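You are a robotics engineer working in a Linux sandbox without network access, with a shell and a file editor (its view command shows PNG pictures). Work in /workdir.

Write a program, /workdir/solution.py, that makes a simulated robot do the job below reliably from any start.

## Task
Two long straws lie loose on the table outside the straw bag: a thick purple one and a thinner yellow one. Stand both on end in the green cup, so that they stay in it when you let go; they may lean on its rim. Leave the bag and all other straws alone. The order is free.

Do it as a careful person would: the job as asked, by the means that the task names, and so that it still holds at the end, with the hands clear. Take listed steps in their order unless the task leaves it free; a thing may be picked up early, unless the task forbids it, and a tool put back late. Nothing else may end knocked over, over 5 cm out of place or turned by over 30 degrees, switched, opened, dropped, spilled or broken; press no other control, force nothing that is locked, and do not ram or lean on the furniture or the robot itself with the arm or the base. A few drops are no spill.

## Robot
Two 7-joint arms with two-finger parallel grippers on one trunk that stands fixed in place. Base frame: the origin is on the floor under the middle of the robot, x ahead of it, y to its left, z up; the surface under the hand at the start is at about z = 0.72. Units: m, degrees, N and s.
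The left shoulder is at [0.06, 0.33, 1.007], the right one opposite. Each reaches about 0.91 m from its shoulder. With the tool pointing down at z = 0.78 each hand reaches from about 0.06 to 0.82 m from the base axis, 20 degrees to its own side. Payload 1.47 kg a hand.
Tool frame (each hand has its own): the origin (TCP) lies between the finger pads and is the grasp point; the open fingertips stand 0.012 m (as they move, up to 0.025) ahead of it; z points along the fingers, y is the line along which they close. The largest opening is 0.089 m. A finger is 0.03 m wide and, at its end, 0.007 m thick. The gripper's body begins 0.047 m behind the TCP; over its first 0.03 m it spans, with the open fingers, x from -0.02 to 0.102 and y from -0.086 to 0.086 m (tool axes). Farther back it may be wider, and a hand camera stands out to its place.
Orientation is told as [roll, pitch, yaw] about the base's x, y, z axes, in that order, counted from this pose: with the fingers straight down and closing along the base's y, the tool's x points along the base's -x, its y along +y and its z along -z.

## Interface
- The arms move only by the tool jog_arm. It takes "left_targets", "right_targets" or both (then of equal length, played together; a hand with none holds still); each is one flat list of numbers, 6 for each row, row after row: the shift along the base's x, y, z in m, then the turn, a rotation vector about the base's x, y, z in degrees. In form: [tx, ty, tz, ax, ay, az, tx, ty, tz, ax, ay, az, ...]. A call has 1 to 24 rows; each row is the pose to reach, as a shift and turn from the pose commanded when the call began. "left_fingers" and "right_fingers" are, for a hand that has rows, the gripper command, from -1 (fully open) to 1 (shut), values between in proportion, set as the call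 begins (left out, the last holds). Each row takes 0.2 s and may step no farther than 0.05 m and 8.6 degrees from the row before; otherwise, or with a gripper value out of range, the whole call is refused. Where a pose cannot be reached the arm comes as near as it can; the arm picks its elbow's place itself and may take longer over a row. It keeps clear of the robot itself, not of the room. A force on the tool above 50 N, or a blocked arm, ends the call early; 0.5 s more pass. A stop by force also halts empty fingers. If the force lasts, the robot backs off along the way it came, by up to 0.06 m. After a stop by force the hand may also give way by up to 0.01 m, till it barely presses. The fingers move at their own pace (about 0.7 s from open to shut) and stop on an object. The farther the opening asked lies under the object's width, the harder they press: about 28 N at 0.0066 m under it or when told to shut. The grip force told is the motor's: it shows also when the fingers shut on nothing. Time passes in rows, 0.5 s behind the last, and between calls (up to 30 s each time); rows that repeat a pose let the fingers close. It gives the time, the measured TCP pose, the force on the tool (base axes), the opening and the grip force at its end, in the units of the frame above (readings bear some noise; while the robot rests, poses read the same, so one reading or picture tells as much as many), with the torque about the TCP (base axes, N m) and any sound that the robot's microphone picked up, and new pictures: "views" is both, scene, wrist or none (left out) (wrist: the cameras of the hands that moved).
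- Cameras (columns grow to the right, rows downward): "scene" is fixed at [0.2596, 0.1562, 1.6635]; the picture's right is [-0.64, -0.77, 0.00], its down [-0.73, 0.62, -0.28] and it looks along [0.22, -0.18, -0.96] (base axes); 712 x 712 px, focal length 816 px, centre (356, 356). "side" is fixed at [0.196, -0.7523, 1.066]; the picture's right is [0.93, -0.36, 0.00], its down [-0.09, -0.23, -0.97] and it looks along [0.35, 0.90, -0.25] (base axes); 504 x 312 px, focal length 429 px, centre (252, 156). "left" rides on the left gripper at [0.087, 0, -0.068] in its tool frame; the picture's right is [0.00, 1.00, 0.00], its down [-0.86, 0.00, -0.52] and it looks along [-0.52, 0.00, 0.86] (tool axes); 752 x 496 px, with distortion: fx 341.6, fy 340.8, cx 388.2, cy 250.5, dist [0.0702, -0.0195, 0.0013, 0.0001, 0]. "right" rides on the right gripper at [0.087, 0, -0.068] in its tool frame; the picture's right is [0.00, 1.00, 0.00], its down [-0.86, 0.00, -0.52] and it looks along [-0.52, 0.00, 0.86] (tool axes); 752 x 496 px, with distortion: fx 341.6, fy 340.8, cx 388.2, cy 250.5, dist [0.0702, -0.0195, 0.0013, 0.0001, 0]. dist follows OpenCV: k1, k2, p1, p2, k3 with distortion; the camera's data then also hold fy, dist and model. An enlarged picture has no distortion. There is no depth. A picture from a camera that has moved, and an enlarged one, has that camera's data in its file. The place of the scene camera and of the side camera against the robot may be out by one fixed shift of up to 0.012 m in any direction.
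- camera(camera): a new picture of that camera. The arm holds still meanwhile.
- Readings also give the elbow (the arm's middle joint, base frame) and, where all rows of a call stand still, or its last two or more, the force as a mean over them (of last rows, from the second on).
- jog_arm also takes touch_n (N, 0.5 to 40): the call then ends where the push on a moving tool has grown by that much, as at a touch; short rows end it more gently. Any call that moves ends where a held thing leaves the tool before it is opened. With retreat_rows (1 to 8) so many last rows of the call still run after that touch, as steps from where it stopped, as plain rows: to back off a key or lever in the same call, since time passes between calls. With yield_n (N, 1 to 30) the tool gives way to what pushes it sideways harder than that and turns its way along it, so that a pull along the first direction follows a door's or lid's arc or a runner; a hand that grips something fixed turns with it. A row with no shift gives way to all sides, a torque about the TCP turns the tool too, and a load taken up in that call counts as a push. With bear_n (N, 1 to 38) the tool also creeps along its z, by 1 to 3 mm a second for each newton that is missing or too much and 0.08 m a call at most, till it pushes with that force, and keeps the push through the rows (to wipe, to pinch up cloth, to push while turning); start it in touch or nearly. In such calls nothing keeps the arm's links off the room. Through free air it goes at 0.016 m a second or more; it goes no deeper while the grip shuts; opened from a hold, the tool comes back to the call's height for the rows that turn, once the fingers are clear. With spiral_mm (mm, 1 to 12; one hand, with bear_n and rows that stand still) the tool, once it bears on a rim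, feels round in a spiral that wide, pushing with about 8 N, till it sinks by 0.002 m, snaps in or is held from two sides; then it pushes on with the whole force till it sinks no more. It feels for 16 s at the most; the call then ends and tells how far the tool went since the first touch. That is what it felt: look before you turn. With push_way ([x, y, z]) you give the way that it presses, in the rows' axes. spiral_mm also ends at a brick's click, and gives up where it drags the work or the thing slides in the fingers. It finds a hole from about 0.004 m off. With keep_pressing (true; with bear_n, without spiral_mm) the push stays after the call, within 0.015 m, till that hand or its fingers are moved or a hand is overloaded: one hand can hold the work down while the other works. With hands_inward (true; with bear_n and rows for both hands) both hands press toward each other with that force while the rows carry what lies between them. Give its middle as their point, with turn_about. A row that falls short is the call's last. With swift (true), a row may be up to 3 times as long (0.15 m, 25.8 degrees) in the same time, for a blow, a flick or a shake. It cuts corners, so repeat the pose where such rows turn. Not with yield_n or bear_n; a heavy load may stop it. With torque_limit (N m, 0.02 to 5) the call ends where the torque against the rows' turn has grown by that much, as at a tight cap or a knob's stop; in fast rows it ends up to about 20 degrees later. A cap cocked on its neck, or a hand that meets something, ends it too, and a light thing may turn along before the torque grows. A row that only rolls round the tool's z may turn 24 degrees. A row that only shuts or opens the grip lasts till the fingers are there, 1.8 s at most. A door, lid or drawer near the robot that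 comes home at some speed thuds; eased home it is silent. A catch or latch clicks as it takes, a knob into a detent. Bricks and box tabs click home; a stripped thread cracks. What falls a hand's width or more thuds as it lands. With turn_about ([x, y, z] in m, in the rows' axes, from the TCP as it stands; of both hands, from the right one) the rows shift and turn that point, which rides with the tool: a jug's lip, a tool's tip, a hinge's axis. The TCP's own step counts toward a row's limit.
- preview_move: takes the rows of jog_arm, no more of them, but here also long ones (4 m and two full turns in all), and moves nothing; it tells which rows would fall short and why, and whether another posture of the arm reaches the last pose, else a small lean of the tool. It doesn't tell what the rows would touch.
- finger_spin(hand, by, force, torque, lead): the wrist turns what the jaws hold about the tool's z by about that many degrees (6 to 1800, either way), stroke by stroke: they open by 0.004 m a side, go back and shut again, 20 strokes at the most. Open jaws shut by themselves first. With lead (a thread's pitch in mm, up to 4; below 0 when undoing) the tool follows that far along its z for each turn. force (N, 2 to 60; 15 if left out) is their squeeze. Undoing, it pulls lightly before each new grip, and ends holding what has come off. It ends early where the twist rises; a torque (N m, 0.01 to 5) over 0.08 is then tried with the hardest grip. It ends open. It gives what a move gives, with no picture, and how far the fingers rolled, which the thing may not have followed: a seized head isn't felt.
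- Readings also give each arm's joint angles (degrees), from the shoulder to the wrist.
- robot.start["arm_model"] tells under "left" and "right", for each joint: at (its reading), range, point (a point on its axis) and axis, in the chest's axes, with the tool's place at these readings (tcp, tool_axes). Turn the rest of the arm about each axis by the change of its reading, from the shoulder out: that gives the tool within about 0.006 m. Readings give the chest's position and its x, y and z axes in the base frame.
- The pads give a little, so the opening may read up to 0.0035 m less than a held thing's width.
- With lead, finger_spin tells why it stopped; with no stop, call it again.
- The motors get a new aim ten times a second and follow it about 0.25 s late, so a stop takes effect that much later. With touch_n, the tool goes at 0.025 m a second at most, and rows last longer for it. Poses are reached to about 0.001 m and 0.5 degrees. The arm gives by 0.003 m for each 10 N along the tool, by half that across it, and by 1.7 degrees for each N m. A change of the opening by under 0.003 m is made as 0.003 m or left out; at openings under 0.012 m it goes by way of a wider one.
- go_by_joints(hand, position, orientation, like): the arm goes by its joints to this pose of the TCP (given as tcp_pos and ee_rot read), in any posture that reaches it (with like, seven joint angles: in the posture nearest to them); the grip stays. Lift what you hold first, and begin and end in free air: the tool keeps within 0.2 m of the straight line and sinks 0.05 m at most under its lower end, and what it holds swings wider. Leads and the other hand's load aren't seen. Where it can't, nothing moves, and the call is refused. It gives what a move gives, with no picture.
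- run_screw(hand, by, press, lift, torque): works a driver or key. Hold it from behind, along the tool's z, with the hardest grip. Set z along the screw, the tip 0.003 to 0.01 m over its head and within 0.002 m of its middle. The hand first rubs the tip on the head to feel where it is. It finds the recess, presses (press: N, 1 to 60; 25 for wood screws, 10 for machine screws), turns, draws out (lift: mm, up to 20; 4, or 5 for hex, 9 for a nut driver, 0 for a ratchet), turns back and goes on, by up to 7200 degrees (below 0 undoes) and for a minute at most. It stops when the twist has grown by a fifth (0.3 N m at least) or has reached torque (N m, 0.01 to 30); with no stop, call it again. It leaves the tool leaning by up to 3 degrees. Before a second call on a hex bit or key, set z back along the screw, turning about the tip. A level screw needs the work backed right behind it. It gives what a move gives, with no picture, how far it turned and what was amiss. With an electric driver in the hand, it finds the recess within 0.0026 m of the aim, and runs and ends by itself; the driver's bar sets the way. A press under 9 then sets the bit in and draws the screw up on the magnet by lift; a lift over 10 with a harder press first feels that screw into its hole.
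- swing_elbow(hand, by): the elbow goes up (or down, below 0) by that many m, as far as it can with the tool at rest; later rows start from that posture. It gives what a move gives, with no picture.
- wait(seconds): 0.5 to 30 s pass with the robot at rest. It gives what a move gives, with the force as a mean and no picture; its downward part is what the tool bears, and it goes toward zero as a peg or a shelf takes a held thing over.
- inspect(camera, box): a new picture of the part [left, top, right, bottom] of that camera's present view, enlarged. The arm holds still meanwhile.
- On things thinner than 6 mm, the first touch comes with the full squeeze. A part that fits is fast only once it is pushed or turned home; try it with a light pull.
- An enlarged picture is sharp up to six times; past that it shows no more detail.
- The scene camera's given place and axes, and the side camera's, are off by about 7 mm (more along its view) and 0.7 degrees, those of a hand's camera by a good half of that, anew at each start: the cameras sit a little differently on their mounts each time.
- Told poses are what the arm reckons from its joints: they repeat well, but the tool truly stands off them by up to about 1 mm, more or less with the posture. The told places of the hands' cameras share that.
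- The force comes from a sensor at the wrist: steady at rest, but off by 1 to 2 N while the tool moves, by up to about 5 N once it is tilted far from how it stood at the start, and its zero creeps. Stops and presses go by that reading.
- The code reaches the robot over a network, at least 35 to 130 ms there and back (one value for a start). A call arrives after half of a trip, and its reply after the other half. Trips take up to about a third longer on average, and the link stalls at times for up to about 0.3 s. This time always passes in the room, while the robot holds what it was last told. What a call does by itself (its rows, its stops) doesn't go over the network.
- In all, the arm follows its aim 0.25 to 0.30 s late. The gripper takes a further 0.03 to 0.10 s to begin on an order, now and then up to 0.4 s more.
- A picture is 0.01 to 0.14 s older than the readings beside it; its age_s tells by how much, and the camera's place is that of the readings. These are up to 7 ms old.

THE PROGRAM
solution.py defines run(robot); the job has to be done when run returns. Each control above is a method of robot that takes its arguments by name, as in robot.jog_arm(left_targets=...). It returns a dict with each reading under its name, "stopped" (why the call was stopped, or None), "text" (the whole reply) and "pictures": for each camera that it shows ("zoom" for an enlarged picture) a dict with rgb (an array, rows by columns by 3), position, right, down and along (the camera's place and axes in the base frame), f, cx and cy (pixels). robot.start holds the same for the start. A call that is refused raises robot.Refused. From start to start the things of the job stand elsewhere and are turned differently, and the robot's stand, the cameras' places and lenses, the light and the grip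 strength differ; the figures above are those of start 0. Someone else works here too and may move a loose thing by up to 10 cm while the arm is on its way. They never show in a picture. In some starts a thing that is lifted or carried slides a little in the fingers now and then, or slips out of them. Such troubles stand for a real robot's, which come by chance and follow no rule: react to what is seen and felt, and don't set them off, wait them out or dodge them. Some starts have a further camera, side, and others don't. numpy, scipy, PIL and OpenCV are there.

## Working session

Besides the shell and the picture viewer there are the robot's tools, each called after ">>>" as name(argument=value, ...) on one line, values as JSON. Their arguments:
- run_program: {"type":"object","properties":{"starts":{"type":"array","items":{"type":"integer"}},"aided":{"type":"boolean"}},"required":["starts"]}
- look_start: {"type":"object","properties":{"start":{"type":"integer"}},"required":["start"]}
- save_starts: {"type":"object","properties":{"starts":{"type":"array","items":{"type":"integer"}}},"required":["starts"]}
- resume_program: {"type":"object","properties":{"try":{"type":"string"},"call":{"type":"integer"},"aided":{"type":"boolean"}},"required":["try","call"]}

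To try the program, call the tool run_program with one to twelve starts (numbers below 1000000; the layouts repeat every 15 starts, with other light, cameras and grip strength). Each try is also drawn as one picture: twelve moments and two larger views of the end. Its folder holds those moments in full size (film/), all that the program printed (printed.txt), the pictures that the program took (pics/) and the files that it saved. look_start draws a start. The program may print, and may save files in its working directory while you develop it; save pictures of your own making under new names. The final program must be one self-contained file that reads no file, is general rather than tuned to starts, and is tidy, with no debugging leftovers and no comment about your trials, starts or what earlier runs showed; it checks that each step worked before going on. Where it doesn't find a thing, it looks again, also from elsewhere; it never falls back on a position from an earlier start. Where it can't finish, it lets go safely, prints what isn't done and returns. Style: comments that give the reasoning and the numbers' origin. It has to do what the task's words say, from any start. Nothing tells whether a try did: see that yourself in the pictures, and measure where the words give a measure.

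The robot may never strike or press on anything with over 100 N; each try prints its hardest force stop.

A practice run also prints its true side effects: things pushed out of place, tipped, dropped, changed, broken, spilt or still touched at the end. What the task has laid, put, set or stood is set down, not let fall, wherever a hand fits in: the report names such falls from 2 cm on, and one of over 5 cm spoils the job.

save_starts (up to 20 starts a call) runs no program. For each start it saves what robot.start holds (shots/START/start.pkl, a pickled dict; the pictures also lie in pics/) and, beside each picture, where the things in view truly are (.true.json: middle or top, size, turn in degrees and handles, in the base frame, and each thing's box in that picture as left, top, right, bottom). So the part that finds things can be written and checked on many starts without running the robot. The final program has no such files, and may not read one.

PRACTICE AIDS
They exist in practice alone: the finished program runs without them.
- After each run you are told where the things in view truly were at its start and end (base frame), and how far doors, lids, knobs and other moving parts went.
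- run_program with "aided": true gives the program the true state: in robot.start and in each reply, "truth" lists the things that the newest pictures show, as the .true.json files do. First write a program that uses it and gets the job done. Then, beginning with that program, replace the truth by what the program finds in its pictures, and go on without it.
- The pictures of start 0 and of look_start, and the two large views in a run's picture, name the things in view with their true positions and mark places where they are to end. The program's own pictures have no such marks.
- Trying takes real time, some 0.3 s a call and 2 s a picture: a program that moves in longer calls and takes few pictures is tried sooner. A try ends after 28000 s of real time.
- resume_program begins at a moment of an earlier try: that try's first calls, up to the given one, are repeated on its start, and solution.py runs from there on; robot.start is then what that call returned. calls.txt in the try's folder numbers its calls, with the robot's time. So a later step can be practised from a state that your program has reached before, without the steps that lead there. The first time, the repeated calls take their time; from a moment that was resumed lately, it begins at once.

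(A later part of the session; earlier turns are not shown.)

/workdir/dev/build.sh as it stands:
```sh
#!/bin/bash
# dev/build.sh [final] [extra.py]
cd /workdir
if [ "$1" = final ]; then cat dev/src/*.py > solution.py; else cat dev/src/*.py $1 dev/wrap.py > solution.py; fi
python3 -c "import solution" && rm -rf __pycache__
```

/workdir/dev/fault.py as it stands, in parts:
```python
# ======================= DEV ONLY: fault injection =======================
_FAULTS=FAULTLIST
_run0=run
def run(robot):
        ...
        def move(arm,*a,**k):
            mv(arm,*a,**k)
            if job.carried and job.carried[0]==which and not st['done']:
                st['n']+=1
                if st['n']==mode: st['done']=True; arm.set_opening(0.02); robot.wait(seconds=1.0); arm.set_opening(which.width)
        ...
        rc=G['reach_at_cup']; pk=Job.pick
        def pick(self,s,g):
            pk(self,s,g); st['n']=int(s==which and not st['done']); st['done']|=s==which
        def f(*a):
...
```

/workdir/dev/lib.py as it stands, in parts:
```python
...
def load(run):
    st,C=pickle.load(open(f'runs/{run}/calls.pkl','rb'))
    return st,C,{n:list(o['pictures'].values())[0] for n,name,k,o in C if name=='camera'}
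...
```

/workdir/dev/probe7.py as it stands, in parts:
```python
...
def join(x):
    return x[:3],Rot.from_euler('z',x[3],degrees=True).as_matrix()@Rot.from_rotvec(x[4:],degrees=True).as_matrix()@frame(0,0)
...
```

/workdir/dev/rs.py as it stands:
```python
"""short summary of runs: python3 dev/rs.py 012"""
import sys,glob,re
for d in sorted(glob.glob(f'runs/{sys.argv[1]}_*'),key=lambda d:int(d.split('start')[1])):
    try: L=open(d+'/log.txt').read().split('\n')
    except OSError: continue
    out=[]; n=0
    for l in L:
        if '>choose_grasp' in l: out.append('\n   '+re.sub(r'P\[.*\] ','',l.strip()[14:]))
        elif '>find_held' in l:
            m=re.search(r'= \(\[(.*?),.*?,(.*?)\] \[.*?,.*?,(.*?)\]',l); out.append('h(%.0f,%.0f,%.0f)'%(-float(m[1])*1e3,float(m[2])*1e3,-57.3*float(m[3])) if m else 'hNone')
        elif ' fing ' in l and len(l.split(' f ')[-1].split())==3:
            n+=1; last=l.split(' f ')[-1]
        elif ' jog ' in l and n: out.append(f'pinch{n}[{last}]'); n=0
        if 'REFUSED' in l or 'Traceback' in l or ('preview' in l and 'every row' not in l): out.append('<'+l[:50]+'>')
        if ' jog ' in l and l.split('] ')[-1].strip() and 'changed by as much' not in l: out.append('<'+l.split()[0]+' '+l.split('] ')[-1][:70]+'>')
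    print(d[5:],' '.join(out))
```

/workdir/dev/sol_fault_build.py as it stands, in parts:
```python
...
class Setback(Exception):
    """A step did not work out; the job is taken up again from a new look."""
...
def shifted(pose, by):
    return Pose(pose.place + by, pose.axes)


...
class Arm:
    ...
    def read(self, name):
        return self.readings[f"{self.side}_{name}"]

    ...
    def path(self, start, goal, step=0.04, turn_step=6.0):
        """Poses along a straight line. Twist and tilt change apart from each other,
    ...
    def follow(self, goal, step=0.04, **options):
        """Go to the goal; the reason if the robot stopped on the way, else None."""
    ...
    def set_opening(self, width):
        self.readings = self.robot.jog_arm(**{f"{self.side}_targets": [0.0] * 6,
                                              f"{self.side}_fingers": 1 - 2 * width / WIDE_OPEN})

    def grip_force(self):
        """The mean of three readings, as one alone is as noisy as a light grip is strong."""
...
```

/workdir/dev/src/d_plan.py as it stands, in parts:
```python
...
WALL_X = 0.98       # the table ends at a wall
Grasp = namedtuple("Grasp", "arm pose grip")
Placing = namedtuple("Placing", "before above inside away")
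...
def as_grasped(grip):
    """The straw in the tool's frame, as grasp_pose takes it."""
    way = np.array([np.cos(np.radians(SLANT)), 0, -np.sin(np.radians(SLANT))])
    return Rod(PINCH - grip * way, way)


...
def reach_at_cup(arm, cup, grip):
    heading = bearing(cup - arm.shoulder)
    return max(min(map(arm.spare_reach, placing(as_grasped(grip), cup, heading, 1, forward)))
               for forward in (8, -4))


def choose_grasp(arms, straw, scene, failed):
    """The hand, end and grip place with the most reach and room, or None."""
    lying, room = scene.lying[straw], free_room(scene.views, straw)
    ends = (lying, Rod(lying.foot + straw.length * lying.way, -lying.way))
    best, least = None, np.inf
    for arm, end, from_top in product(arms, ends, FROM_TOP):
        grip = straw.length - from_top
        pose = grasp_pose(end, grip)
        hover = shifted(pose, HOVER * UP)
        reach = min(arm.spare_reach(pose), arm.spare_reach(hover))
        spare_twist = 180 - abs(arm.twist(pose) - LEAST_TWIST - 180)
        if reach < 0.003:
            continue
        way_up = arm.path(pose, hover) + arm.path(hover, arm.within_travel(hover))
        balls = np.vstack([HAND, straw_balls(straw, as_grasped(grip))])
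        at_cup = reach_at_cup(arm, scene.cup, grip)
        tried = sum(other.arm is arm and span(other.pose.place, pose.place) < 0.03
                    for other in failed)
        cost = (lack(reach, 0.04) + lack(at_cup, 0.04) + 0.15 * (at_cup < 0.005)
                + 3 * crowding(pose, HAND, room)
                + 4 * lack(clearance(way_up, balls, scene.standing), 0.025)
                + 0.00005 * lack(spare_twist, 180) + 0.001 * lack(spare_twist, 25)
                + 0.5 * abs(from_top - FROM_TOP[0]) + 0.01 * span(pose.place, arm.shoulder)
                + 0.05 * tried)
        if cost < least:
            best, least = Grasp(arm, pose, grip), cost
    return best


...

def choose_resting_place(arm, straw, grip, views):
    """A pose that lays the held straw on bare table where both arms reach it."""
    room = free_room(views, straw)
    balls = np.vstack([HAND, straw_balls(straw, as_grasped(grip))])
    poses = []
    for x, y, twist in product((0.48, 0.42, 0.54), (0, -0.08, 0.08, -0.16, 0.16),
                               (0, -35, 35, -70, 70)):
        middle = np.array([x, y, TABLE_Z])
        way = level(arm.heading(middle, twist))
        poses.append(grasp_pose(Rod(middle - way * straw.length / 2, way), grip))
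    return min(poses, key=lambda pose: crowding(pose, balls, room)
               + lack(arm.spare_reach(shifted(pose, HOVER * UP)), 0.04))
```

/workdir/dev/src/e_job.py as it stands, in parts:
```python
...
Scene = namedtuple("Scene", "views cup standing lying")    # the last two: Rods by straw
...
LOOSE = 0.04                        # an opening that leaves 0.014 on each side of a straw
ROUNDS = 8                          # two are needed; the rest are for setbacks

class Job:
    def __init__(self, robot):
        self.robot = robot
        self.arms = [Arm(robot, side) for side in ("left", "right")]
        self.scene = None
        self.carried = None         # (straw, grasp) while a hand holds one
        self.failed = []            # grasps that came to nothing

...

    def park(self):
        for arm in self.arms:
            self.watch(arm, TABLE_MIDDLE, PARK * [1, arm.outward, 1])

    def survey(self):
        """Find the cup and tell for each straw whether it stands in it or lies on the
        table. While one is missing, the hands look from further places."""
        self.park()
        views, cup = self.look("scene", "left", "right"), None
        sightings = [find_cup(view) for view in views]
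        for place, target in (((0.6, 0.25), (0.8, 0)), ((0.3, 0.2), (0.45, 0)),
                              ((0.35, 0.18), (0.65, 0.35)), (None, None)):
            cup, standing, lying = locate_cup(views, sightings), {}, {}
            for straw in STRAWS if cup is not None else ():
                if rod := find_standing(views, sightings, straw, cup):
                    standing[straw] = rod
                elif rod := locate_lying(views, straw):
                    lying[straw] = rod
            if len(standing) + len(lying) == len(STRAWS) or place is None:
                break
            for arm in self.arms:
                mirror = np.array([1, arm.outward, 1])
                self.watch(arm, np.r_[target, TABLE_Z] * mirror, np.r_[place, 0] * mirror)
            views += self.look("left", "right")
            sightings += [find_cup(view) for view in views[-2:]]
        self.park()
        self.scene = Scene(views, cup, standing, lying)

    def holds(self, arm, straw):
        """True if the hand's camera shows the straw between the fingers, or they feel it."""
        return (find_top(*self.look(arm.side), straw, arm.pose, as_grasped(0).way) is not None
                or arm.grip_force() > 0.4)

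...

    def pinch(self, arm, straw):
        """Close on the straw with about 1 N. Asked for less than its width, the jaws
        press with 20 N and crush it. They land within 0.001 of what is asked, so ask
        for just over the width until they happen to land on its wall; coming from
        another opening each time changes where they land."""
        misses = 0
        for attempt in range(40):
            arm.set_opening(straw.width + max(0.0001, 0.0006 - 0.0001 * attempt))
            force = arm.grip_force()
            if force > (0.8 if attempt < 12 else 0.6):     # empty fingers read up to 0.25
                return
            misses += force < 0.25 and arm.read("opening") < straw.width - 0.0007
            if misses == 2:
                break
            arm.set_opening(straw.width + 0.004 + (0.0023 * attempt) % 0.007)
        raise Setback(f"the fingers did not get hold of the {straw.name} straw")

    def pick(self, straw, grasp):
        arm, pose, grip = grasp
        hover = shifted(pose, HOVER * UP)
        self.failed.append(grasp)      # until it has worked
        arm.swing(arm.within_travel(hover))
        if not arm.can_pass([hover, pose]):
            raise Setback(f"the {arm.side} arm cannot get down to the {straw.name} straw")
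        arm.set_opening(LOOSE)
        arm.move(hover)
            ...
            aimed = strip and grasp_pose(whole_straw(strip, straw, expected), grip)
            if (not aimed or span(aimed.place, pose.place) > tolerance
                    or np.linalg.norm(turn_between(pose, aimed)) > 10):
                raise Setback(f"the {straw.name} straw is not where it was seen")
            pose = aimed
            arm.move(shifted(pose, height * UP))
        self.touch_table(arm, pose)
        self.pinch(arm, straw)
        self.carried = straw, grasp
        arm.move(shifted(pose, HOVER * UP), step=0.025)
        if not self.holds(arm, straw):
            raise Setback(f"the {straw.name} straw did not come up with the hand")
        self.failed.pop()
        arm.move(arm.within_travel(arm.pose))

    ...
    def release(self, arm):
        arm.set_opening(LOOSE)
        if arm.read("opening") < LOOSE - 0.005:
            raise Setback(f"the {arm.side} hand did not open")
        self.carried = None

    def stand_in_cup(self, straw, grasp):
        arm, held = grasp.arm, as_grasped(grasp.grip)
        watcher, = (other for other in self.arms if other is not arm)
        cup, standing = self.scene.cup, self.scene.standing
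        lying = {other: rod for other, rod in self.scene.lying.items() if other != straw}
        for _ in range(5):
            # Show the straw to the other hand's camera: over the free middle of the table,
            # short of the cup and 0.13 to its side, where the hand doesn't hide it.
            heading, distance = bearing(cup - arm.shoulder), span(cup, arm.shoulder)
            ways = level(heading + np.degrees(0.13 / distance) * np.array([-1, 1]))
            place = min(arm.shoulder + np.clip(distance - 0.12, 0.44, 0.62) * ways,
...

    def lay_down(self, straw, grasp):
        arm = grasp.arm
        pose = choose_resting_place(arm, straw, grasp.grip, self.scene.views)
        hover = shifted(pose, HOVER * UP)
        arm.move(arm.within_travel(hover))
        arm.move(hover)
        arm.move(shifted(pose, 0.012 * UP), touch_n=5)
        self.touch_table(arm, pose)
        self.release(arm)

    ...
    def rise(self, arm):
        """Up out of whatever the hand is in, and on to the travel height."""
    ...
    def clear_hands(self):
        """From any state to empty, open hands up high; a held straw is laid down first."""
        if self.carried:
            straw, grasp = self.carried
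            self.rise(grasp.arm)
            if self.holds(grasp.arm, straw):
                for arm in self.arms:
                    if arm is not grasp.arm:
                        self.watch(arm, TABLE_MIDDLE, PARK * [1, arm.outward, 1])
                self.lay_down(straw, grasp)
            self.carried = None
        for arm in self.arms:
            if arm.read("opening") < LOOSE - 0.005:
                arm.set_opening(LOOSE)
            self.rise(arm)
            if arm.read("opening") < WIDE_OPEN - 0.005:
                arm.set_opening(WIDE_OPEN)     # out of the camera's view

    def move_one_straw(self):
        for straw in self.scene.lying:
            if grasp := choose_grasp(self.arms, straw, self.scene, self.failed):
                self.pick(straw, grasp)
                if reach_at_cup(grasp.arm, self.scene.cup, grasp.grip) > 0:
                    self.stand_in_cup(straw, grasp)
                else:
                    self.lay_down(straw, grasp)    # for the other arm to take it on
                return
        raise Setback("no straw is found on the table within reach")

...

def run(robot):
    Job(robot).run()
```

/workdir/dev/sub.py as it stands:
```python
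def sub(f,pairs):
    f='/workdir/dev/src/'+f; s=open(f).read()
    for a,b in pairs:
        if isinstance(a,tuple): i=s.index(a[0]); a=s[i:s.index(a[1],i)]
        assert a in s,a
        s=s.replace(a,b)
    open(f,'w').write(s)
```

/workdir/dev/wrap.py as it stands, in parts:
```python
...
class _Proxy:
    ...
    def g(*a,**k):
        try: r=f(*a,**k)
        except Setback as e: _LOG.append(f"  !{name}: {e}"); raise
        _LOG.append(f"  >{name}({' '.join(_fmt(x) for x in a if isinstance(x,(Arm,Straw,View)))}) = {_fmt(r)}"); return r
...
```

```bash
cd /workdir; python3 - <<'E'
import pickle,numpy as np
for r in ('014_start500013','014_start500017','014_start500012','014_start500014'):
    st,C=pickle.load(open(f'runs/{r}/calls.pkl','rb'))
    cams=[(n,k['camera'],o) for n,name,k,o in C if name=='camera']
    print(r)
    for n,c,o in cams[-9:]:
        T=o['truth']; T=T.get('things',T) if isinstance(T,dict) else T
        if c=='scene': print('  ',n,[(t['name'][:4],t.get('centre',t.get('top')),t.get('yaw'),t.get('tilt'),t.get('foot_top_z')) for t in T if t['name'] in('wide straw','smoothie straw','green cup')])
E
tail -42 runs/014_start500013/log.txt | cut -c1-250
```

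```text
014_start500013
   167 [('smoo', [0.885, 0.04, 0.848], -134.0, 94, [0.724, 0.973]), ('gree', [0.897, 0.072, 0.724], -6.0, None, None), ('wide', [0.92, 0.097, 0.824], 48.0, 61, [0.721, 0.927])]
   176 [('smoo', [0.879, 0.033, 0.845], -133.0, 95, [0.723, 0.966]), ('gree', [0.897, 0.072, 0.724], -6.0, None, None), ('wide', [0.92, 0.097, 0.824], 48.0, 61, [0.721, 0.927])]
014_start500017
   267 [('smoo', [0.837, -0.084, 0.99], 150.0, 82, [0.861, 1.119]), ('gree', [0.81, -0.089, 0.724], -171.0, None, None), ('wide', [0.834, -0.112, 0.824], 133.0, 66, [0.721, 0.927])]
   271 [('smoo', [0.816, -0.11, 0.852], 85.0, 82, [0.728, 0.976]), ('gree', [0.81, -0.089, 0.724], -171.0, None, None), ('wide', [0.827, -0.119, 0.825], 128.0, 72, [0.721, 0.928])]
   280 [('smoo', [0.819, -0.115, 0.84], 88.0, 75, [0.723, 0.958]), ('gree', [0.81, -0.089, 0.724], -171.0, None, None), ('wide', [0.825, -0.12, 0.825], 127.0, 74, [0.721, 0.928])]
014_start500012
   152 [('smoo', [0.789, -0.069, 0.986], -34.0, 94, [0.856, 1.115]), ('gree', [0.8, -0.084, 0.724], -132.0, None, None), ('wide', [0.828, -0.065, 0.824], -143.0, 66, [0.721, 0.927])]
   156 [('smoo', [0.777, -0.097, 0.851], 49.0, 94, [0.726, 0.975]), ('gree', [0.8, -0.084, 0.724], -132.0, None, None), ('wide', [0.828, -0.065, 0.824], -143.0, 66, [0.721, 0.927])]
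   165 [('smoo', [0.759, -0.084, 0.831], 13.0, 121, [0.722, 0.941]), ('gree', [0.8, -0.084, 0.724], -132.0, None, None), ('wide', [0.828, -0.066, 0.824], -143.0, 65, [0.721, 0.927])]
014_start500014
   166 [('smoo', [0.745, -0.12, 0.98], -14.0, 94, [0.85, 1.109]), ('gree', [0.741, -0.114, 0.724], -177.0, None, None), ('wide', [0.769, -0.095, 0.824], 30.0, 64, [0.721, 0.927])]
   170 [('smoo', [0.733, -0.147, 0.845], -78.0, 110, [0.722, 0.969]), ('gree', [0.741, -0.114, 0.724], -177.0, None, None), ('wide', [0.772, -0.1, 0.824], 31.0, 63, [0.721, 0.927])]
   179 [('smoo', [0.739, -0.156, 0.832], -79.0, 125, [0.723, 0.94]), ('gree', [0.741, -0.114, 0.724], -177.0, None, None), ('wide', [0.773, -0.101, 0.824], 32.0, 63, [0.721, 0.927])]
  >find_cup(scene#163) = None
  >find_top(left#164 yellow) = 0.076
  >find_held(right#162 left#164 yellow) = ([-0.179,-0.,0.064] [0.975,0.,-0.22])
165 jog left t211.6 [0.8522,0.0395,0.9042] o8.0/0.9 q[24,58,-8,65,158,27,-173] 
166 camera right TRUE smoo[0.885, 0.04, 0.848] gree[0.897, 0.072, 0.724] wide[0.92, 0.097, 0.824]
167 camera scene TRUE smoo[0.885, 0.04, 0.848] gree[0.897, 0.072, 0.724] wide[0.92, 0.097, 0.824]
168 camera left TRUE smoo[0.886, 0.04, 0.848] gree[0.897, 0.072, 0.724] wide[0.92, 0.097, 0.824]
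  >find_cup(right#166) = [0.897,0.086,0.72]
  >find_cup(scene#167) = None
  >find_top(left#168 yellow) = 0.078
  >find_held(right#166 left#168 yellow) = ([-0.177,-0.,0.067] [0.971,0.,-0.24])
169 fing left 40.0: 40.0  f 0.1
170 jog left t216.0 [0.7832,0.0771,0.9145] o40.0/0.1 q[38,43,-25,94,163,41,-169] 
171 jog left t217.6 [0.7833,0.0773,1.0551] o40.0/0.1 q[43,32,-30,90,149,26,-156] 
172 jog left t220.2 [0.5885,0.1455,1.0997] o40.0/0.0 q[125,38,-115,138,143,43,-135] 
173 fing left 89.0: 88.8  f 0.1
174 go_ left t226.3 [0.45,0.4396,1.0993] o88.8/0.0 q[-29,-12,0,110,22,88,76] 
175 go_ right t227.6 [0.4493,-0.4422,1.1002] o88.8/0.1 q[-29,-12,-1,110,22,88,75] 
176 camera scene TRUE smoo[0.879, 0.033, 0.845] gree[0.897, 0.072, 0.724] wide[0.92, 0.097, 0.824]
177 camera left TRUE smoo[0.879, 0.033, 0.845] gree[0.897, 0.072, 0.724] wide[0.92, 0.097, 0.824]
178 camera right TRUE smoo[0.879, 0.033, 0.845] gree[0.897, 0.072, 0.724] wide[0.92, 0.097, 0.824]
  >find_cup(scene#176) = [0.893,0.065,0.72]
  >find_cup(left#177) = [0.9,0.08,0.72]
  >find_cup(right#178) = [0.896,0.085,0.72]
  >locate_cup() = [0.896,0.077,0.72]
  >find_standing(purple) = ([0.874,0.063,0.724] [0.375,0.383,0.844])
  >find_standing(yellow) = None
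  >find_lying(scene#176 yellow) = ([0.925,0.033,0.724] [-0.474,0.88,-0.] 0.172)
  >find_lying(left#177 yellow) = None
  >find_lying(right#178 yellow) = None
  >locate_lying(yellow) = None
179 go_ left t229.9 [0.5999,0.2486,1.0993] o88.8/0.2 q[4,4,2,94,8,71,128] 
180 go_ right t232.4 [0.5996,-0.2508,1.0999] o88.8/0.1 q[18,4,-13,94,10,71,126] 
181 camera left TRUE smoo[0.879, 0.033, 0.845] gree[0.897, 0.072, 0.724] wide[0.92, 0.097, 0.824]
182 camera right TRUE smoo[0.879, 0.033, 0.845] gree[0.897, 0.072, 0.724] wide[0.92, 0.097, 0.824]
  >find_cup(left#181) = [0.9,0.077,0.72]
  >find_cup(right#182) = [0.896,0.081,0.72]
  >locate_cup() = [0.897,0.078,0.72]
  >find_standing(purple) = ([0.882,0.057,0.724] [0.349,0.409,0.843])
  >find_standing(yellow) = ([0.908,0.083,0.724] [-0.238,-0.322,0.916])
183 go_ left t235.4 [0.4507,0.44,1.1002] o88.8/0.1 q[-30,-12,1,110,22,88,75] 
184 go_ right t238.0 [0.4503,-0.4404,1.1007] o88.8/0.0 q[-29,-12,0,110,22,88,75] 
```

```bash
cd /workdir; cat dev/sub.py; python3 - <<'E'
import sys; sys.path.insert(0,'dev'); from sub import sub
sub('e_job.py',[(('    def pinch(self','    def pick(self'),'''    def pinch(self, arm, straw):
        """Close on the straw with 0.5 to 2 N. Asked for 0.001 under its width, the jaws
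        press with 20 N and crush it, so they are asked for about the width itself. They
        land up to 0.001 off; close anew until they have landed well on its wall."""
        asked, empty = straw.width + 0.0003, 0
        for attempt in range(24):
            arm.set_opening(asked)
            force = arm.grip_force()
            if force > LIGHT_GRIP and (arm.read("opening") < straw.width + 0.0002 or attempt > 8):
                return
            # Go under the width only as far as the fingers keep meeting nothing.
            empty = empty + 1 if force < NO_GRIP else 0
            if asked > straw.width or empty == 2:
                asked, empty = asked - 0.0002, 0
            if asked < straw.width - 0.0012:
                break
            arm.set_opening(straw.width + 0.01)    # on a shorter way the jaws overshoot
        raise Setback(f"the fingers did not get hold of the {straw.name} straw")

'''),
('or arm.grip_force() > 0.4)','or arm.grip_force() > LIGHT_GRIP)'),
('ROUNDS = 8                          # two are needed; the rest are for setbacks',
'''NO_GRIP, LIGHT_GRIP = 0.22, 0.4     # empty fingers read about 0.1, on a straw 0.5 or more
ROUNDS = 8                          # two are needed; the rest are for setbacks'''),
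])
E
grep -n "def pinch" -A24 dev/src/e_job.py
```

```text
def sub(f,pairs):
    f='/workdir/dev/src/'+f; s=open(f).read()
    for a,b in pairs:
        if isinstance(a,tuple): i=s.index(a[0]); a=s[i:s.index(a[1],i)]
        assert a in s,a
        s=s.replace(a,b)
    open(f,'w').write(s)
72:    def pinch(self, arm, straw):
73-        """Close on the straw with 0.5 to 2 N. Asked for 0.001 under its width, the jaws
74-        press with 20 N and crush it, so they are asked for about the width itself. They
75-        land up to 0.001 off; close anew until they have landed well on its wall."""
76-        asked, empty = straw.width + 0.0003, 0
77-        for attempt in range(24):
78-            arm.set_opening(asked)
79-            force = arm.grip_force()
80-            if force > LIGHT_GRIP and (arm.read("opening") < straw.width + 0.0002 or attempt > 8):
81-                return
82-            # Go under the width only as far as the fingers keep meeting nothing.
83-            empty = empty + 1 if force < NO_GRIP else 0
84-            if asked > straw.width or empty == 2:
85-                asked, empty = asked - 0.0002, 0
86-            if asked < straw.width - 0.0012:
87-                break
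88-            arm.set_opening(straw.width + 0.01)    # on a shorter way the jaws overshoot
89-        raise Setback(f"the fingers did not get hold of the {straw.name} straw")
90-
91-    def pick(self, straw, grasp):
92-        arm, pose, grip = grasp
93-        hover = shifted(pose, HOVER * UP)
94-        self.failed.append(grasp)      # until it has worked
95-        arm.swing(arm.within_travel(hover))
96-        if not arm.can_pass([hover, pose]):
```

```bash
cd /workdir; python3 - <<'E'
import sys; sys.path.insert(0,'dev'); from sub import sub
sub('d_plan.py',[
('Grasp = namedtuple("Grasp", "arm pose grip")','Grasp = namedtuple("Grasp", "straw arm pose grip")      # grip: from the straw\'s foot'),
('Grasp(arm, pose, grip), cost','Grasp(straw, arm, pose, grip), cost'),
('''def choose_resting_place(arm, straw, grip, views):
    """A pose that lays the held straw on bare table where both arms reach it."""
''','''def choose_resting_place(grasp, views):
    """A pose that lays the held straw on bare table where both arms reach it."""
    straw, arm, _, grip = grasp
'''),
])
sub('e_job.py',[
('''        self.scene = None
        self.carried = None         # (straw, grasp) while a hand holds one
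''','''        self.scene = Scene([], None, {}, {})
        self.carried = None         # the Grasp, while a hand holds a straw
'''),
('''    def pick(self, straw, grasp):
        arm, pose, grip = grasp
''','''    def pick(self, grasp):
        straw, arm, pose, grip = grasp
'''),
('self.carried = straw, grasp','self.carried = grasp'),
('''    def stand_in_cup(self, straw, grasp):
        arm, held = grasp.arm, as_grasped(grasp.grip)
''','''    def stand_in_cup(self, grasp):
        straw, arm, held = grasp.straw, grasp.arm, as_grasped(grasp.grip)
'''),
('''    def lay_down(self, straw, grasp):
        arm = grasp.arm
        pose = choose_resting_place(arm, straw, grasp.grip, self.scene.views)
''','''    def lay_down(self, grasp):
        arm, pose = grasp.arm, choose_resting_place(grasp, self.scene.views)
'''),
(('        if self.carried:\n            straw, grasp = self.carried','            self.carried = None\n        for arm'),
'''        if grasp := self.carried:
            self.rise(grasp.arm)
            if self.holds(grasp.arm, grasp.straw):
                self.park([arm for arm in self.arms if arm is not grasp.arm])
                self.lay_down(grasp)
'''),
('''    def park(self):
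        for arm in self.arms:
''','''    def park(self, arms):
        for arm in arms:
'''),
('self.park()','self.park(self.arms)'),
(('    def move_one_straw(self):','def run(robot):'),'''    def let_go(self, arm):
        """The last resort with a straw in the hand: down till it meets something, and open."""
        with suppress(Setback, self.robot.Refused):
            arm.follow(shifted(arm.pose, (TABLE_Z - arm.pose.place[2]) * UP), touch_n=3)
        with suppress(Setback, self.robot.Refused):
            self.release(arm)
            self.rise(arm)

    def move_one_straw(self):
        # The thick one goes first, as the thin one passes it more easily in the cup;
        # but one that has failed twice lets the other have its turn.
        failures = [grasp.straw for grasp in self.failed]
        for straw in sorted(self.scene.lying, key=lambda straw: failures.count(straw) // 2):
            if grasp := choose_grasp(self.arms, straw, self.scene, self.failed):
                self.pick(grasp)
                if reach_at_cup(grasp.arm, self.scene.cup, grasp.grip) > 0:
                    self.stand_in_cup(grasp)
                else:
                    self.lay_down(grasp)       # for the other arm to take it on
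                return
        raise Setback("no straw is found on the table within reach")

    def run(self):
        for round_ in range(ROUNDS + 1):
            try:
                self.clear_hands()
                self.survey()
                if len(self.scene.standing) == len(STRAWS) or round_ == ROUNDS:
                    break
                self.move_one_straw()
            except (Setback, self.robot.Refused) as setback:
                print(f"Setback: {setback}")
        if self.carried:
            self.let_go(self.carried.arm)
        missing = [straw.name for straw in STRAWS if straw not in self.scene.standing]
        if missing:
            print(f"Not done: not seen standing in the cup: {' and '.join(missing)} straw.")
        else:
            print("Done: both straws stand in the cup.")


'''),
])
s=open('dev/fault.py').read()
s=s.replace("job.carried[0]==which","job.carried.straw==which").replace("def pick(self,s,g):\n            pk(self,s,g);","def pick(self,g):\n            s=g.straw; pk(self,g);")
open('dev/fault.py','w').write(s)
s=open('dev/rs.py').read()
open('dev/rs.py','w').write(s)
E
sed 's/FAULTLIST/["straw","cup","slide","relay",1,2]/' dev/fault.py > dev/f.py; dev/build.sh dev/f.py; grep -n "job.carried\|def pick" dev/f.py; python3 -m pyflakes dev/../solution.py 2>&1 | head
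```

```text
15:            if job.carried and job.carried.straw==which and not st['done']:
30:            if job.carried and job.carried.straw==which and st['n']<3:
45:        def pick(self,g):
python3.13: No module named pyflakes
```

>>> run_program(starts=[500016,500020,500021,500022,500023,500024,500025,500026,500027,500028], aided=true)

```text
start 500016: the program ran to its end; ended at 179 s after 138 calls; force stops 0; side effects: none; picture: runs/022_start500016/film.png
truly, at the start (base frame, m): smoothie straw middle [0.488, 0.082, 0.724], turned 61.0 degrees; green cup top [0.783, -0.245, 0.724], turned -151.0 degrees; wide straw middle [0.547, -0.277, 0.726], turned 143.0 degrees; straw bag middle [0.754, 0.182, 0.731]; short bendy straw middle [0.62, -0.52, 0.723], turned 0.0 degrees; far loop of the green cup middle [0.771, -0.291, 0.793], turned to 0.0 degrees (shut 0.0, open 160.0); short bendy straw middle [0.62, -0.542, 0.723], turned 3.0 degrees; short bendy straw middle [0.62, -0.564, 0.723], turned 6.0 degrees; near loop of the green cup middle [0.795, -0.199, 0.793], turned to 0.0 degrees (shut 0.0, open 160.0); green straw cup middle [0.787, -0.251, 0.772], turned -151.0 degrees
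truly, at the end (base frame, m): smoothie straw middle [0.794, -0.285, 0.832], turned 91.0 degrees; green cup top [0.783, -0.244, 0.724], turned -151.0 degrees; wide straw middle [0.792, -0.212, 0.824], turned -107.0 degrees; short bendy straw middle [0.62, -0.52, 0.723], turned 0.0 degrees; short bendy straw middle [0.62, -0.542, 0.723], turned 3.0 degrees; short bendy straw middle [0.62, -0.564, 0.723], turned 6.0 degrees
truly, parts that move: far loop of the green cup turns from 0 (shut) to 160 (open) degrees: 0 at the start, 0 to 0.1 on the way, 0.1 at the end; near loop of the green cup turns from 0 (shut) to 160 (open) degrees: 0 at the start, 0 to 0 on the way, 0 at the end
FAULT relay purple
Done: both straws stand in the cup.

start 500020: the program ran to its end; ended at 168 s after 132 calls; force stops 0; side effects: none; picture: runs/022_start500020/film.png
truly, at the start (base frame, m): smoothie straw middle [0.408, 0.123, 0.724], turned 43.0 degrees; green cup top [0.711, 0.103, 0.724], turned 124.0 degrees; wide straw middle [0.669, -0.111, 0.726], turned 68.0 degrees; far loop of the green cup middle [0.664, 0.111, 0.793], turned to 0.0 degrees (shut 0.0, open 160.0); green straw cup middle [0.705, 0.098, 0.772], turned 124.0 degrees; near loop of the green cup middle [0.758, 0.095, 0.793], turned to 0.0 degrees (shut 0.0, open 160.0); short bendy straw middle [0.67, -0.355, 0.723], turned 0.0 degrees; straw bag middle [0.804, 0.282, 0.731]; short bendy straw middle [0.67, -0.377, 0.723], turned 3.0 degrees; short bendy straw middle [0.67, -0.399, 0.723], turned 6.0 degrees
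truly, at the end (base frame, m): smoothie straw middle [0.676, 0.08, 0.832], turned -134.0 degrees; green cup top [0.711, 0.103, 0.724], turned 124.0 degrees; wide straw middle [0.739, 0.082, 0.824], turned 153.0 degrees; short bendy straw middle [0.67, -0.399, 0.723], turned 6.0 degrees; short bendy straw middle [0.67, -0.377, 0.723], turned 3.0 degrees; short bendy straw middle [0.67, -0.355, 0.723], turned 0.0 degrees
truly, parts that move: far loop of the green cup turns from 0 (shut) to 160 (open) degrees: 0 at the start, 0 to 0 on the way, 0 at the end; near loop of the green cup turns from 0 (shut) to 160 (open) degrees: 0 at the start, 0 to 0 on the way, 0 at the end
FAULT 1 purple
Setback: the purple straw did not come up with the hand
Done: both straws stand in the cup.

start 500021: the program ran to its end; ended at 178 s after 128 calls; force stops 0; side effects: none; picture: runs/022_start500021/film.png
truly, at the start (base frame, m): smoothie straw middle [0.287, 0.02, 0.724], turned -120.0 degrees; green cup top [0.864, 0.03, 0.724], turned -67.0 degrees; wide straw middle [0.689, -0.145, 0.726], turned 35.0 degrees; short bendy straw middle [0.524, -0.34, 0.723], turned 0.0 degrees; short bendy straw middle [0.524, -0.362, 0.723], turned 3.0 degrees; short bendy straw middle [0.524, -0.384, 0.723], turned 6.0 degrees; straw bag middle [0.704, 0.232, 0.731]; tumbler middle [0.674, -0.4, 0.766], turned -90.0 degrees
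truly, at the end (base frame, m): smoothie straw middle [0.828, 0.05, 0.832], turned -16.0 degrees; green cup top [0.864, 0.03, 0.724], turned -67.0 degrees; wide straw middle [0.854, -0.003, 0.824], turned 83.0 degrees; short bendy straw middle [0.524, -0.384, 0.723], turned 6.0 degrees; short bendy straw middle [0.524, -0.362, 0.723], turned 3.0 degrees; short bendy straw middle [0.524, -0.34, 0.723], turned 0.0 degrees; tumbler middle [0.674, -0.4, 0.766], turned -90.0 degrees; teaspoon middle [0.654, -0.52, 0.727], turned -10.0 degrees
truly, parts that move: near loop of the green cup turns from 0 (shut) to 160 (open) degrees: 0 at the start, 0 to 0 on the way, 0 at the end; far loop of the green cup turns from 0 (shut) to 160 (open) degrees: 0 at the start, 0 to 0 on the way, 0 at the end
FAULT relay purple
Done: both straws stand in the cup.

start 500022: the program ran to its end; ended at 167 s after 136 calls; force stops 0; side effects: none; picture: runs/022_start500022/film.png
truly, at the start (base frame, m): smoothie straw middle [0.447, -0.088, 0.724], turned 37.0 degrees; green cup top [0.623, 0.06, 0.724], turned 2.0 degrees; wide straw middle [0.603, -0.198, 0.726], turned 97.0 degrees; short bendy straw middle [0.516, -0.34, 0.723], turned 0.0 degrees; short bendy straw middle [0.516, -0.362, 0.723], turned 3.0 degrees; short bendy straw middle [0.516, -0.384, 0.723], turned 6.0 degrees; near loop of the green cup middle [0.592, 0.024, 0.793], turned to 0.0 degrees (shut 0.0, open 160.0); far loop of the green cup middle [0.654, 0.095, 0.793], turned to 0.0 degrees (shut 0.0, open 160.0); tumbler middle [0.666, -0.4, 0.766], turned -90.0 degrees; green straw cup middle [0.622, 0.067, 0.772], turned 2.0 degrees; tumbler middle [0.776, -0.39, 0.766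], turned -90.0 degrees; straw bag middle [0.704, 0.232, 0.731]; teaspoon middle [0.646, -0.52, 0.727], turned -10.0 degrees; tumbler middle [0.781, -0.49, 0.766], turned -90.0 degrees
truly, at the end (base frame, m): smoothie straw middle [0.619, 0.101, 0.831], turned -96.0 degrees; green cup top [0.623, 0.06, 0.724], turned 2.0 degrees; wide straw middle [0.654, 0.046, 0.825], turned 146.0 degrees; short bendy straw middle [0.516, -0.384, 0.723], turned 6.0 degrees; short bendy straw middle [0.516, -0.362, 0.723], turned 3.0 degrees; short bendy straw middle [0.516, -0.34, 0.723], turned 0.0 degrees; tumbler middle [0.666, -0.4, 0.766], turned -90.0 degrees; teaspoon middle [0.646, -0.52, 0.727], turned -10.0 degrees
truly, parts that move: near loop of the green cup turns from 0 (shut) to 160 (open) degrees: 0 at the start, 0 to 0 on the way, 0 at the end; far loop of the green cup turns from 0 (shut) to 160 (open) degrees: 0 at the start, 0 to 0 on the way, 0 at the end
FAULT 2 purple
Setback: the purple straw is not in the hand as it should be
Done: both straws stand in the cup.

start 500023: the program ran to its end; ended at 120 s after 103 calls; force stops 0; side effects: none; picture: runs/022_start500023/film.png
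truly, at the start (base frame, m): smoothie straw middle [0.415, 0.223, 0.724], turned -143.0 degrees; green cup top [0.59, 0.134, 0.724], turned -173.0 degrees; wide straw middle [0.494, -0.058, 0.726], turned -150.0 degrees; far loop of the green cup middle [0.562, 0.096, 0.793], turned to 0.0 degrees (shut 0.0, open 160.0); near loop of the green cup middle [0.618, 0.172, 0.793], turned to 0.0 degrees (shut 0.0, open 160.0); short bendy straw middle [0.514, -0.29, 0.723], turned 0.0 degrees; straw bag middle [0.704, 0.282, 0.731]; short bendy straw middle [0.514, -0.312, 0.723], turned 3.0 degrees; green straw cup middle [0.592, 0.127, 0.772], turned -173.0 degrees; short bendy straw middle [0.514, -0.334, 0.723], turned 6.0 degrees; tumbler middle [0.664, -0.35, 0.766], turned -90.0 degrees
truly, at the end (base frame, m): smoothie straw middle [0.556, 0.11, 0.832], turned -129.0 degrees; green cup top [0.59, 0.134, 0.724], turned -173.0 degrees; wide straw middle [0.62, 0.119, 0.824], turned 159.0 degrees; short bendy straw middle [0.514, -0.334, 0.723], turned 6.0 degrees; short bendy straw middle [0.514, -0.312, 0.723], turned 3.0 degrees; short bendy straw middle [0.514, -0.29, 0.723], turned 0.0 degrees; tumbler middle [0.664, -0.35, 0.766], turned -90.0 degrees; teaspoon middle [0.644, -0.47, 0.727], turned -10.0 degrees; coaster middle [0.624, -0.58, 0.723], turned -90.0 degrees; near loop of the green cup middle [0.618, 0.172, 0.793], turned to 0.0 degrees (shut 0.0, open 160.0)
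truly, parts that move: far loop of the green cup turns from 0 (shut) to 160 (open) degrees: 0 at the start, 0 to 0 on the way, 0 at the end; near loop of the green cup turns from 0 (shut) to 160 (open) degrees: 0 at the start, 0 to 0 on the way, 0 at the end
FAULT cup yellow
Done: both straws stand in the cup.

start 500024: the program ran to its end; ended at 175 s after 132 calls; force stops 0; side effects: none; picture: runs/022_start500024/film.png
truly, at the start (base frame, m): smoothie straw middle [0.373, -0.119, 0.724], turned 146.0 degrees; green cup top [0.58, 0.009, 0.724], turned -59.0 degrees; wide straw middle [0.719, -0.155, 0.726], turned -157.0 degrees; near loop of the green cup middle [0.534, 0.019, 0.793], turned to 0.0 degrees (shut 0.0, open 160.0); short bendy straw middle [0.576, -0.34, 0.723], turned 0.0 degrees; short bendy straw middle [0.576, -0.362, 0.723], turned 3.0 degrees; short bendy straw middle [0.576, -0.384, 0.723], turned 6.0 degrees; green straw cup middle [0.586, 0.014, 0.772], turned -59.0 degrees; far loop of the green cup middle [0.626, -0.001, 0.793], turned to 0.0 degrees (shut 0.0, open 160.0); tumbler middle [0.726, -0.4, 0.766], turned -90.0 degrees; teaspoon middle [0.706, -0.52, 0.727], turned -10.0 degrees; straw bag middle [0.754, 0.232, 0.731]
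truly, at the end (base frame, m): smoothie straw middle [0.539, 0.014, 0.831], turned 4.0 degrees; green cup top [0.58, 0.009, 0.724], turned -59.0 degrees; wide straw middle [0.606, -0.013, 0.824], turned -34.0 degrees; short bendy straw middle [0.576, -0.384, 0.723], turned 6.0 degrees; short bendy straw middle [0.576, -0.362, 0.723], turned 3.0 degrees; short bendy straw middle [0.576, -0.34, 0.723], turned 0.0 degrees; tumbler middle [0.726, -0.4, 0.766], turned -90.0 degrees
truly, parts that move: near loop of the green cup turns from 0 (shut) to 160 (open) degrees: 0 at the start, 0 to 0 on the way, 0 at the end; far loop of the green cup turns from 0 (shut) to 160 (open) degrees: 0 at the start, 0 to 0 on the way, 0 at the end
FAULT straw purple
Setback: the purple straw is not where it was seen
Done: both straws stand in the cup.

start 500025: the program ran to its end; ended at 172 s after 135 calls; force stops 0; side effects: none; picture: runs/022_start500025/film.png
truly, at the start (base frame, m): smoothie straw middle [0.446, 0.154, 0.724], turned -140.0 degrees; green cup top [0.618, 0.101, 0.724], turned -89.0 degrees; wide straw middle [0.594, -0.171, 0.726], turned 34.0 degrees; near loop of the green cup middle [0.583, 0.133, 0.793], turned to 0.0 degrees (shut 0.0, open 160.0); green straw cup middle [0.626, 0.102, 0.772], turned -89.0 degrees; far loop of the green cup middle [0.653, 0.069, 0.793], turned to 0.0 degrees (shut 0.0, open 160.0); short bendy straw middle [0.508, -0.34, 0.723], turned 0.0 degrees; straw bag middle [0.754, 0.232, 0.731]; short bendy straw middle [0.508, -0.362, 0.723], turned 3.0 degrees; short bendy straw middle [0.508, -0.384, 0.723], turned 6.0 degrees; tumbler middle [0.658, -0.4, 0.766], turned -90.0 degrees
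truly, at the end (base frame, m): smoothie straw middle [0.608, 0.142, 0.832], turned 89.0 degrees; green cup top [0.618, 0.101, 0.724], turned -89.0 degrees; wide straw middle [0.649, 0.088, 0.824], turned -30.0 degrees; short bendy straw middle [0.508, -0.384, 0.723], turned 6.0 degrees; short bendy straw middle [0.508, -0.362, 0.723], turned 3.0 degrees; short bendy straw middle [0.508, -0.34, 0.723], turned 0.0 degrees; tumbler middle [0.658, -0.4, 0.766], turned -90.0 degrees; teaspoon middle [0.638, -0.52, 0.727], turned -10.0 degrees
truly, parts that move: near loop of the green cup turns from 0 (shut) to 160 (open) degrees: 0 at the start, 0 to 0 on the way, 0 at the end; far loop of the green cup turns from 0 (shut) to 160 (open) degrees: 0 at the start, 0 to 0 on the way, 0 at the end
FAULT 2 purple
Setback: the purple straw is not in the hand as it should be
Done: both straws stand in the cup.

start 500026: the program ran to its end; ended at 135 s after 112 calls; force stops 0; side effects: none; picture: runs/022_start500026/film.png
truly, at the start (base frame, m): smoothie straw middle [0.319, 0.071, 0.724], turned 49.0 degrees; green cup top [0.726, -0.038, 0.724], turned 173.0 degrees; wide straw middle [0.569, -0.01, 0.726], turned 63.0 degrees; short bendy straw middle [0.571, -0.29, 0.723], turned 0.0 degrees; short bendy straw middle [0.571, -0.312, 0.723], turned 3.0 degrees; far loop of the green cup middle [0.689, -0.068, 0.793], turned to 0.0 degrees (shut 0.0, open 160.0); short bendy straw middle [0.571, -0.334, 0.723], turned 6.0 degrees; tumbler middle [0.721, -0.35, 0.766], turned -90.0 degrees; green straw cup middle [0.726, -0.046, 0.772], turned 173.0 degrees; near loop of the green cup middle [0.763, -0.008, 0.793], turned to 0.0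 degrees (shut 0.0, open 160.0); straw bag middle [0.754, 0.282, 0.731]; tumbler middle [0.831, -0.34, 0.766], turned -90.0 degrees; teaspoon middle [0.701, -0.47, 0.727], turned -10.0 degrees; tumbler middle [0.836, -0.44, 0.766], turned -90.0 degrees
truly, at the end (base frame, m): smoothie straw middle [0.718, -0.079, 0.832], turned -87.0 degrees; green cup top [0.726, -0.038, 0.724], turned 173.0 degrees; wide straw middle [0.755, -0.02, 0.824], turned -143.0 degrees; short bendy straw middle [0.571, -0.334, 0.723], turned 6.0 degrees; short bendy straw middle [0.571, -0.312, 0.723], turned 3.0 degrees; short bendy straw middle [0.571, -0.29, 0.723], turned 0.0 degrees
truly, parts that move: far loop of the green cup turns from 0 (shut) to 160 (open) degrees: 0 at the start, 0 to 0 on the way, 0 at the end; near loop of the green cup turns from 0 (shut) to 160 (open) degrees: 0 at the start, 0 to 0 on the way, 0 at the end
FAULT cup yellow
Done: both straws stand in the cup.

start 500027: the program ran to its end; ended at 146 s after 117 calls; force stops 0; side effects: none; picture: runs/022_start500027/film.png
truly, at the start (base frame, m): smoothie straw middle [0.35, 0.093, 0.724], turned -165.0 degrees; green cup top [0.8, -0.084, 0.724], turned -132.0 degrees; wide straw middle [0.6, -0.103, 0.726], turned 52.0 degrees; short bendy straw middle [0.571, -0.29, 0.723], turned 0.0 degrees; short bendy straw middle [0.571, -0.312, 0.723], turned 3.0 degrees; short bendy straw middle [0.571, -0.334, 0.723], turned 6.0 degrees; tumbler middle [0.721, -0.35, 0.766], turned -90.0 degrees; near loop of the green cup middle [0.796, -0.037, 0.793], turned to 0.0 degrees (shut 0.0, open 160.0); straw bag middle [0.754, 0.282, 0.731]; far loop of the green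 cup middle [0.804, -0.131, 0.793], turned to 0.0 degrees (shut 0.0, open 160.0)
truly, at the end (base frame, m): smoothie straw middle [0.787, -0.121, 0.845], turned 49.0 degrees; green cup top [0.8, -0.084, 0.724], turned -132.0 degrees; wide straw middle [0.804, -0.05, 0.824], turned 82.0 degrees; short bendy straw middle [0.571, -0.334, 0.723], turned 6.0 degrees; short bendy straw middle [0.571, -0.312, 0.723], turned 3.0 degrees; short bendy straw middle [0.571, -0.29, 0.723], turned 0.0 degrees; tumbler middle [0.721, -0.35, 0.766], turned -90.0 degrees
truly, parts that move: near loop of the green cup turns from 0 (shut) to 160 (open) degrees: 0 at the start, 0 to 0 on the way, 0 at the end; far loop of the green cup turns from 0 (shut) to 160 (open) degrees: 0 at the start, 0 to 0 on the way, 0 at the end
FAULT slide purple
Done: both straws stand in the cup.

start 500028: the program ran to its end; ended at 170 s after 125 calls; force stops 0; side effects: none; picture: runs/022_start500028/film.png
truly, at the start (base frame, m): smoothie straw middle [0.421, 0.115, 0.724], turned 44.0 degrees; green cup top [0.897, 0.072, 0.724], turned -6.0 degrees; wide straw middle [0.67, -0.001, 0.726], turned -24.0 degrees; short bendy straw middle [0.62, -0.259, 0.723], turned 0.0 degrees; short bendy straw middle [0.62, -0.281, 0.723], turned 3.0 degrees; short bendy straw middle [0.62, -0.303, 0.723], turned 6.0 degrees; straw bag middle [0.754, 0.282, 0.731]
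truly, at the end (base frame, m): smoothie straw middle [0.894, 0.03, 0.832], turned -80.0 degrees; green cup top [0.897, 0.072, 0.724], turned -6.0 degrees; wide straw middle [0.887, 0.104, 0.824], turned -73.0 degrees; short bendy straw middle [0.62, -0.303, 0.723], turned 6.0 degrees; short bendy straw middle [0.62, -0.281, 0.723], turned 3.0 degrees
truly, parts that move: near loop of the green cup turns from 0 (shut) to 160 (open) degrees: 0 at the start, 0 to 0 on the way, 0 at the end; far loop of the green cup turns from 0 (shut) to 160 (open) degrees: 0 at the start, 0 to 0 on the way, 0 at the end
FAULT straw purple
Setback: the purple straw is not where it was seen
Setback: no straw is found on the table within reach
Done: both straws stand in the cup.
```

```bash
cd /workdir; python3 dev/rs.py 022; grep -n -E "locate_|find_standing|choose_grasp|!" runs/022_start500028/log.txt | cut -c1-170
```

```text
022_start500016 
   purple) = (purple right 0.168) pinch1[0.4 0.3 0.8] 
   purple) = (purple right 0.168) pinch2[0.8 0.6 0.6] h(160,57,12) h(160,57,12) h(161,56,12) 
   yellow) = (yellow right 0.188) pinch4[1.6 1.2 1.2] h(182,61,12) h(184,60,11) h(181,61,12)
022_start500020 
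   purple) = (purple right 0.168) pinch2[0.5 0.3 0.4] 
   purple) = (purple right 0.168) pinch2[1.7 1.1 0.9] h(156,56,12) h(156,56,12) h(157,56,12) 
   yellow) = (yellow left 0.188) pinch1[0.8 0.4 1.2] h(185,61,11) h(184,60,11) h(184,59,11)
022_start500021 
   purple) = (purple right 0.168) pinch1[1.0 0.6 0.9] 
   purple) = (purple right 0.168) pinch1[0.4 0.8 0.7] h(162,57,12) h(164,58,12) h(164,57,12) 
   yellow) = (yellow right 0.205) pinch1[0.6 0.4 0.7] h(199,65,12) h(201,65,12) h(198,66,12)
022_start500022 
   purple) = (purple right 0.168) pinch1[0.6 0.2 1.0] hNone 
   purple) = (purple right 0.168) pinch3[0.6 0.5 0.2] h(160,56,11) h(160,57,12) h(158,56,12) 
   yellow) = (yellow left 0.188) pinch1[1.2 1.1 1.2] h(185,60,11) h(184,60,11) h(185,57,10)
022_start500023 
   purple) = (purple right 0.168) pinch1[0.2 1.0 0.6] h(160,57,12) h(160,58,12) h(160,57,12) 
   yellow) = (yellow left 0.188) pinch1[1.0 0.7 0.8] h(177,62,12) h(177,60,12) h(177,62,12) h(177,62,12) h(177,63,13)
022_start500024 
   purple) = (purple right 0.168) 
   purple) = (purple right 0.168) pinch2[0.7 1.3 1.1] h(163,58,12) h(162,58,12) h(163,59,12) 
   yellow) = (yellow right 0.188) pinch7[1.2 1.3 1.4] h(182,63,12) h(182,63,12) h(180,65,13)
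022_start500025 
   purple) = (purple right 0.168) pinch2[1.1 0.4 0.5] hNone 
   purple) = (purple right 0.168) pinch1[0.2 0.4 0.9] h(161,56,12) h(162,56,12) h(156,54,11) 
   yellow) = (yellow left 0.188) pinch2[0.7 1.0 1.2] h(178,60,12) h(178,58,11) h(179,57,11)
022_start500026 
   purple) = (purple left 0.168) pinch1[0.6 0.4 0.3] h(160,57,12) h(159,57,12) h(160,58,12) 
   yellow) = (yellow right 0.188) pinch3[1.4 1.7 1.7] h(176,59,11) h(177,58,11) h(175,58,11) h(177,58,11) h(176,59,11) <108 go_by_joints REFUSED it found no way there; no>
022_start500027 
   purple) = (purple right 0.168) pinch6[1.3 0.7 0.9] h(196,34,3) h(197,35,4) h(197,36,4) 
   yellow) = (yellow left 0.188) pinch2[1.4 1.1 1.3] h(218,38,4) h(219,38,4) h(217,38,4)
022_start500028 
   purple) = (purple left 0.168) 
   purple) = (purple left 0.168) pinch3[0.6 1.4 0.0] h(162,61,13) h(163,61,13) h(162,60,13) 
   yellow) = (yellow left 0.188) pinch2[0.8 1.0 0.7] h(174,62,13) h(173,62,13) h(172,61,12) 
   yellow) = None
11:  >locate_cup() = [0.895,0.075,0.72]
12:  >find_standing(purple) = None
16:  >locate_lying(purple) = ([0.772,-0.048,0.726] [-0.919,0.394,-0.])
17:  >find_standing(yellow) = None
21:  >locate_lying(yellow) = ([0.503,0.204,0.724] [-0.71,-0.704,-0.])
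22:  >choose_grasp(purple) = (purple left P[0.535,0.003,0.748]z[0.191,-0.082,-0.978] 0.168)
39:  >locate_cup() = [0.895,0.075,0.72]
40:  >find_standing(purple) = None
44:  >locate_lying(purple) = ([0.773,-0.048,0.726] [-0.919,0.394,-0.])
45:  >find_standing(yellow) = None
49:  >locate_lying(yellow) = ([0.502,0.204,0.724] [-0.71,-0.704,-0.])
50:  >choose_grasp(purple) = (purple left P[0.614,0.02,0.748]z[0.191,-0.082,-0.978] 0.168)
84:  >locate_cup() = [0.9,0.072,0.72]
117:  >locate_cup() = [0.895,0.074,0.72]
118:  >find_standing(purple) = ([0.901,0.053,0.724] [-0.176,0.511,0.841])
119:  >find_standing(yellow) = None
123:  >locate_lying(yellow) = ([0.503,0.204,0.724] [-0.71,-0.704,-0.])
124:  >choose_grasp(yellow) = (yellow left P[0.455,0.156,0.748]z[-0.148,-0.146,-0.978] 0.188)
155:  >locate_cup() = [0.9,0.071,0.72]
156:  >find_standing(purple) = ([0.907,0.049,0.724] [-0.176,0.511,0.841])
189:  >locate_cup() = [0.894,0.074,0.72]
190:  >find_standing(purple) = ([0.908,0.053,0.724] [-0.201,0.508,0.837])
191:  >find_standing(yellow) = None
195:  >locate_lying(yellow) = ([0.959,-0.096,0.724] [-0.403,0.915,-0.])
196:  >choose_grasp(yellow) = None
203:  >locate_cup() = [0.894,0.075,0.72]
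204:  >find_standing(purple) = ([0.901,0.053,0.724] [-0.142,0.514,0.846])
205:  >find_standing(yellow) = None
209:  >locate_lying(yellow) = None
216:  >locate_cup() = [0.895,0.074,0.72]
217:  >find_standing(purple) = ([0.909,0.053,0.724] [-0.201,0.508,0.837])
218:  >find_standing(yellow) = ([0.879,0.1,0.724] [0.09,-0.542,0.836])
```

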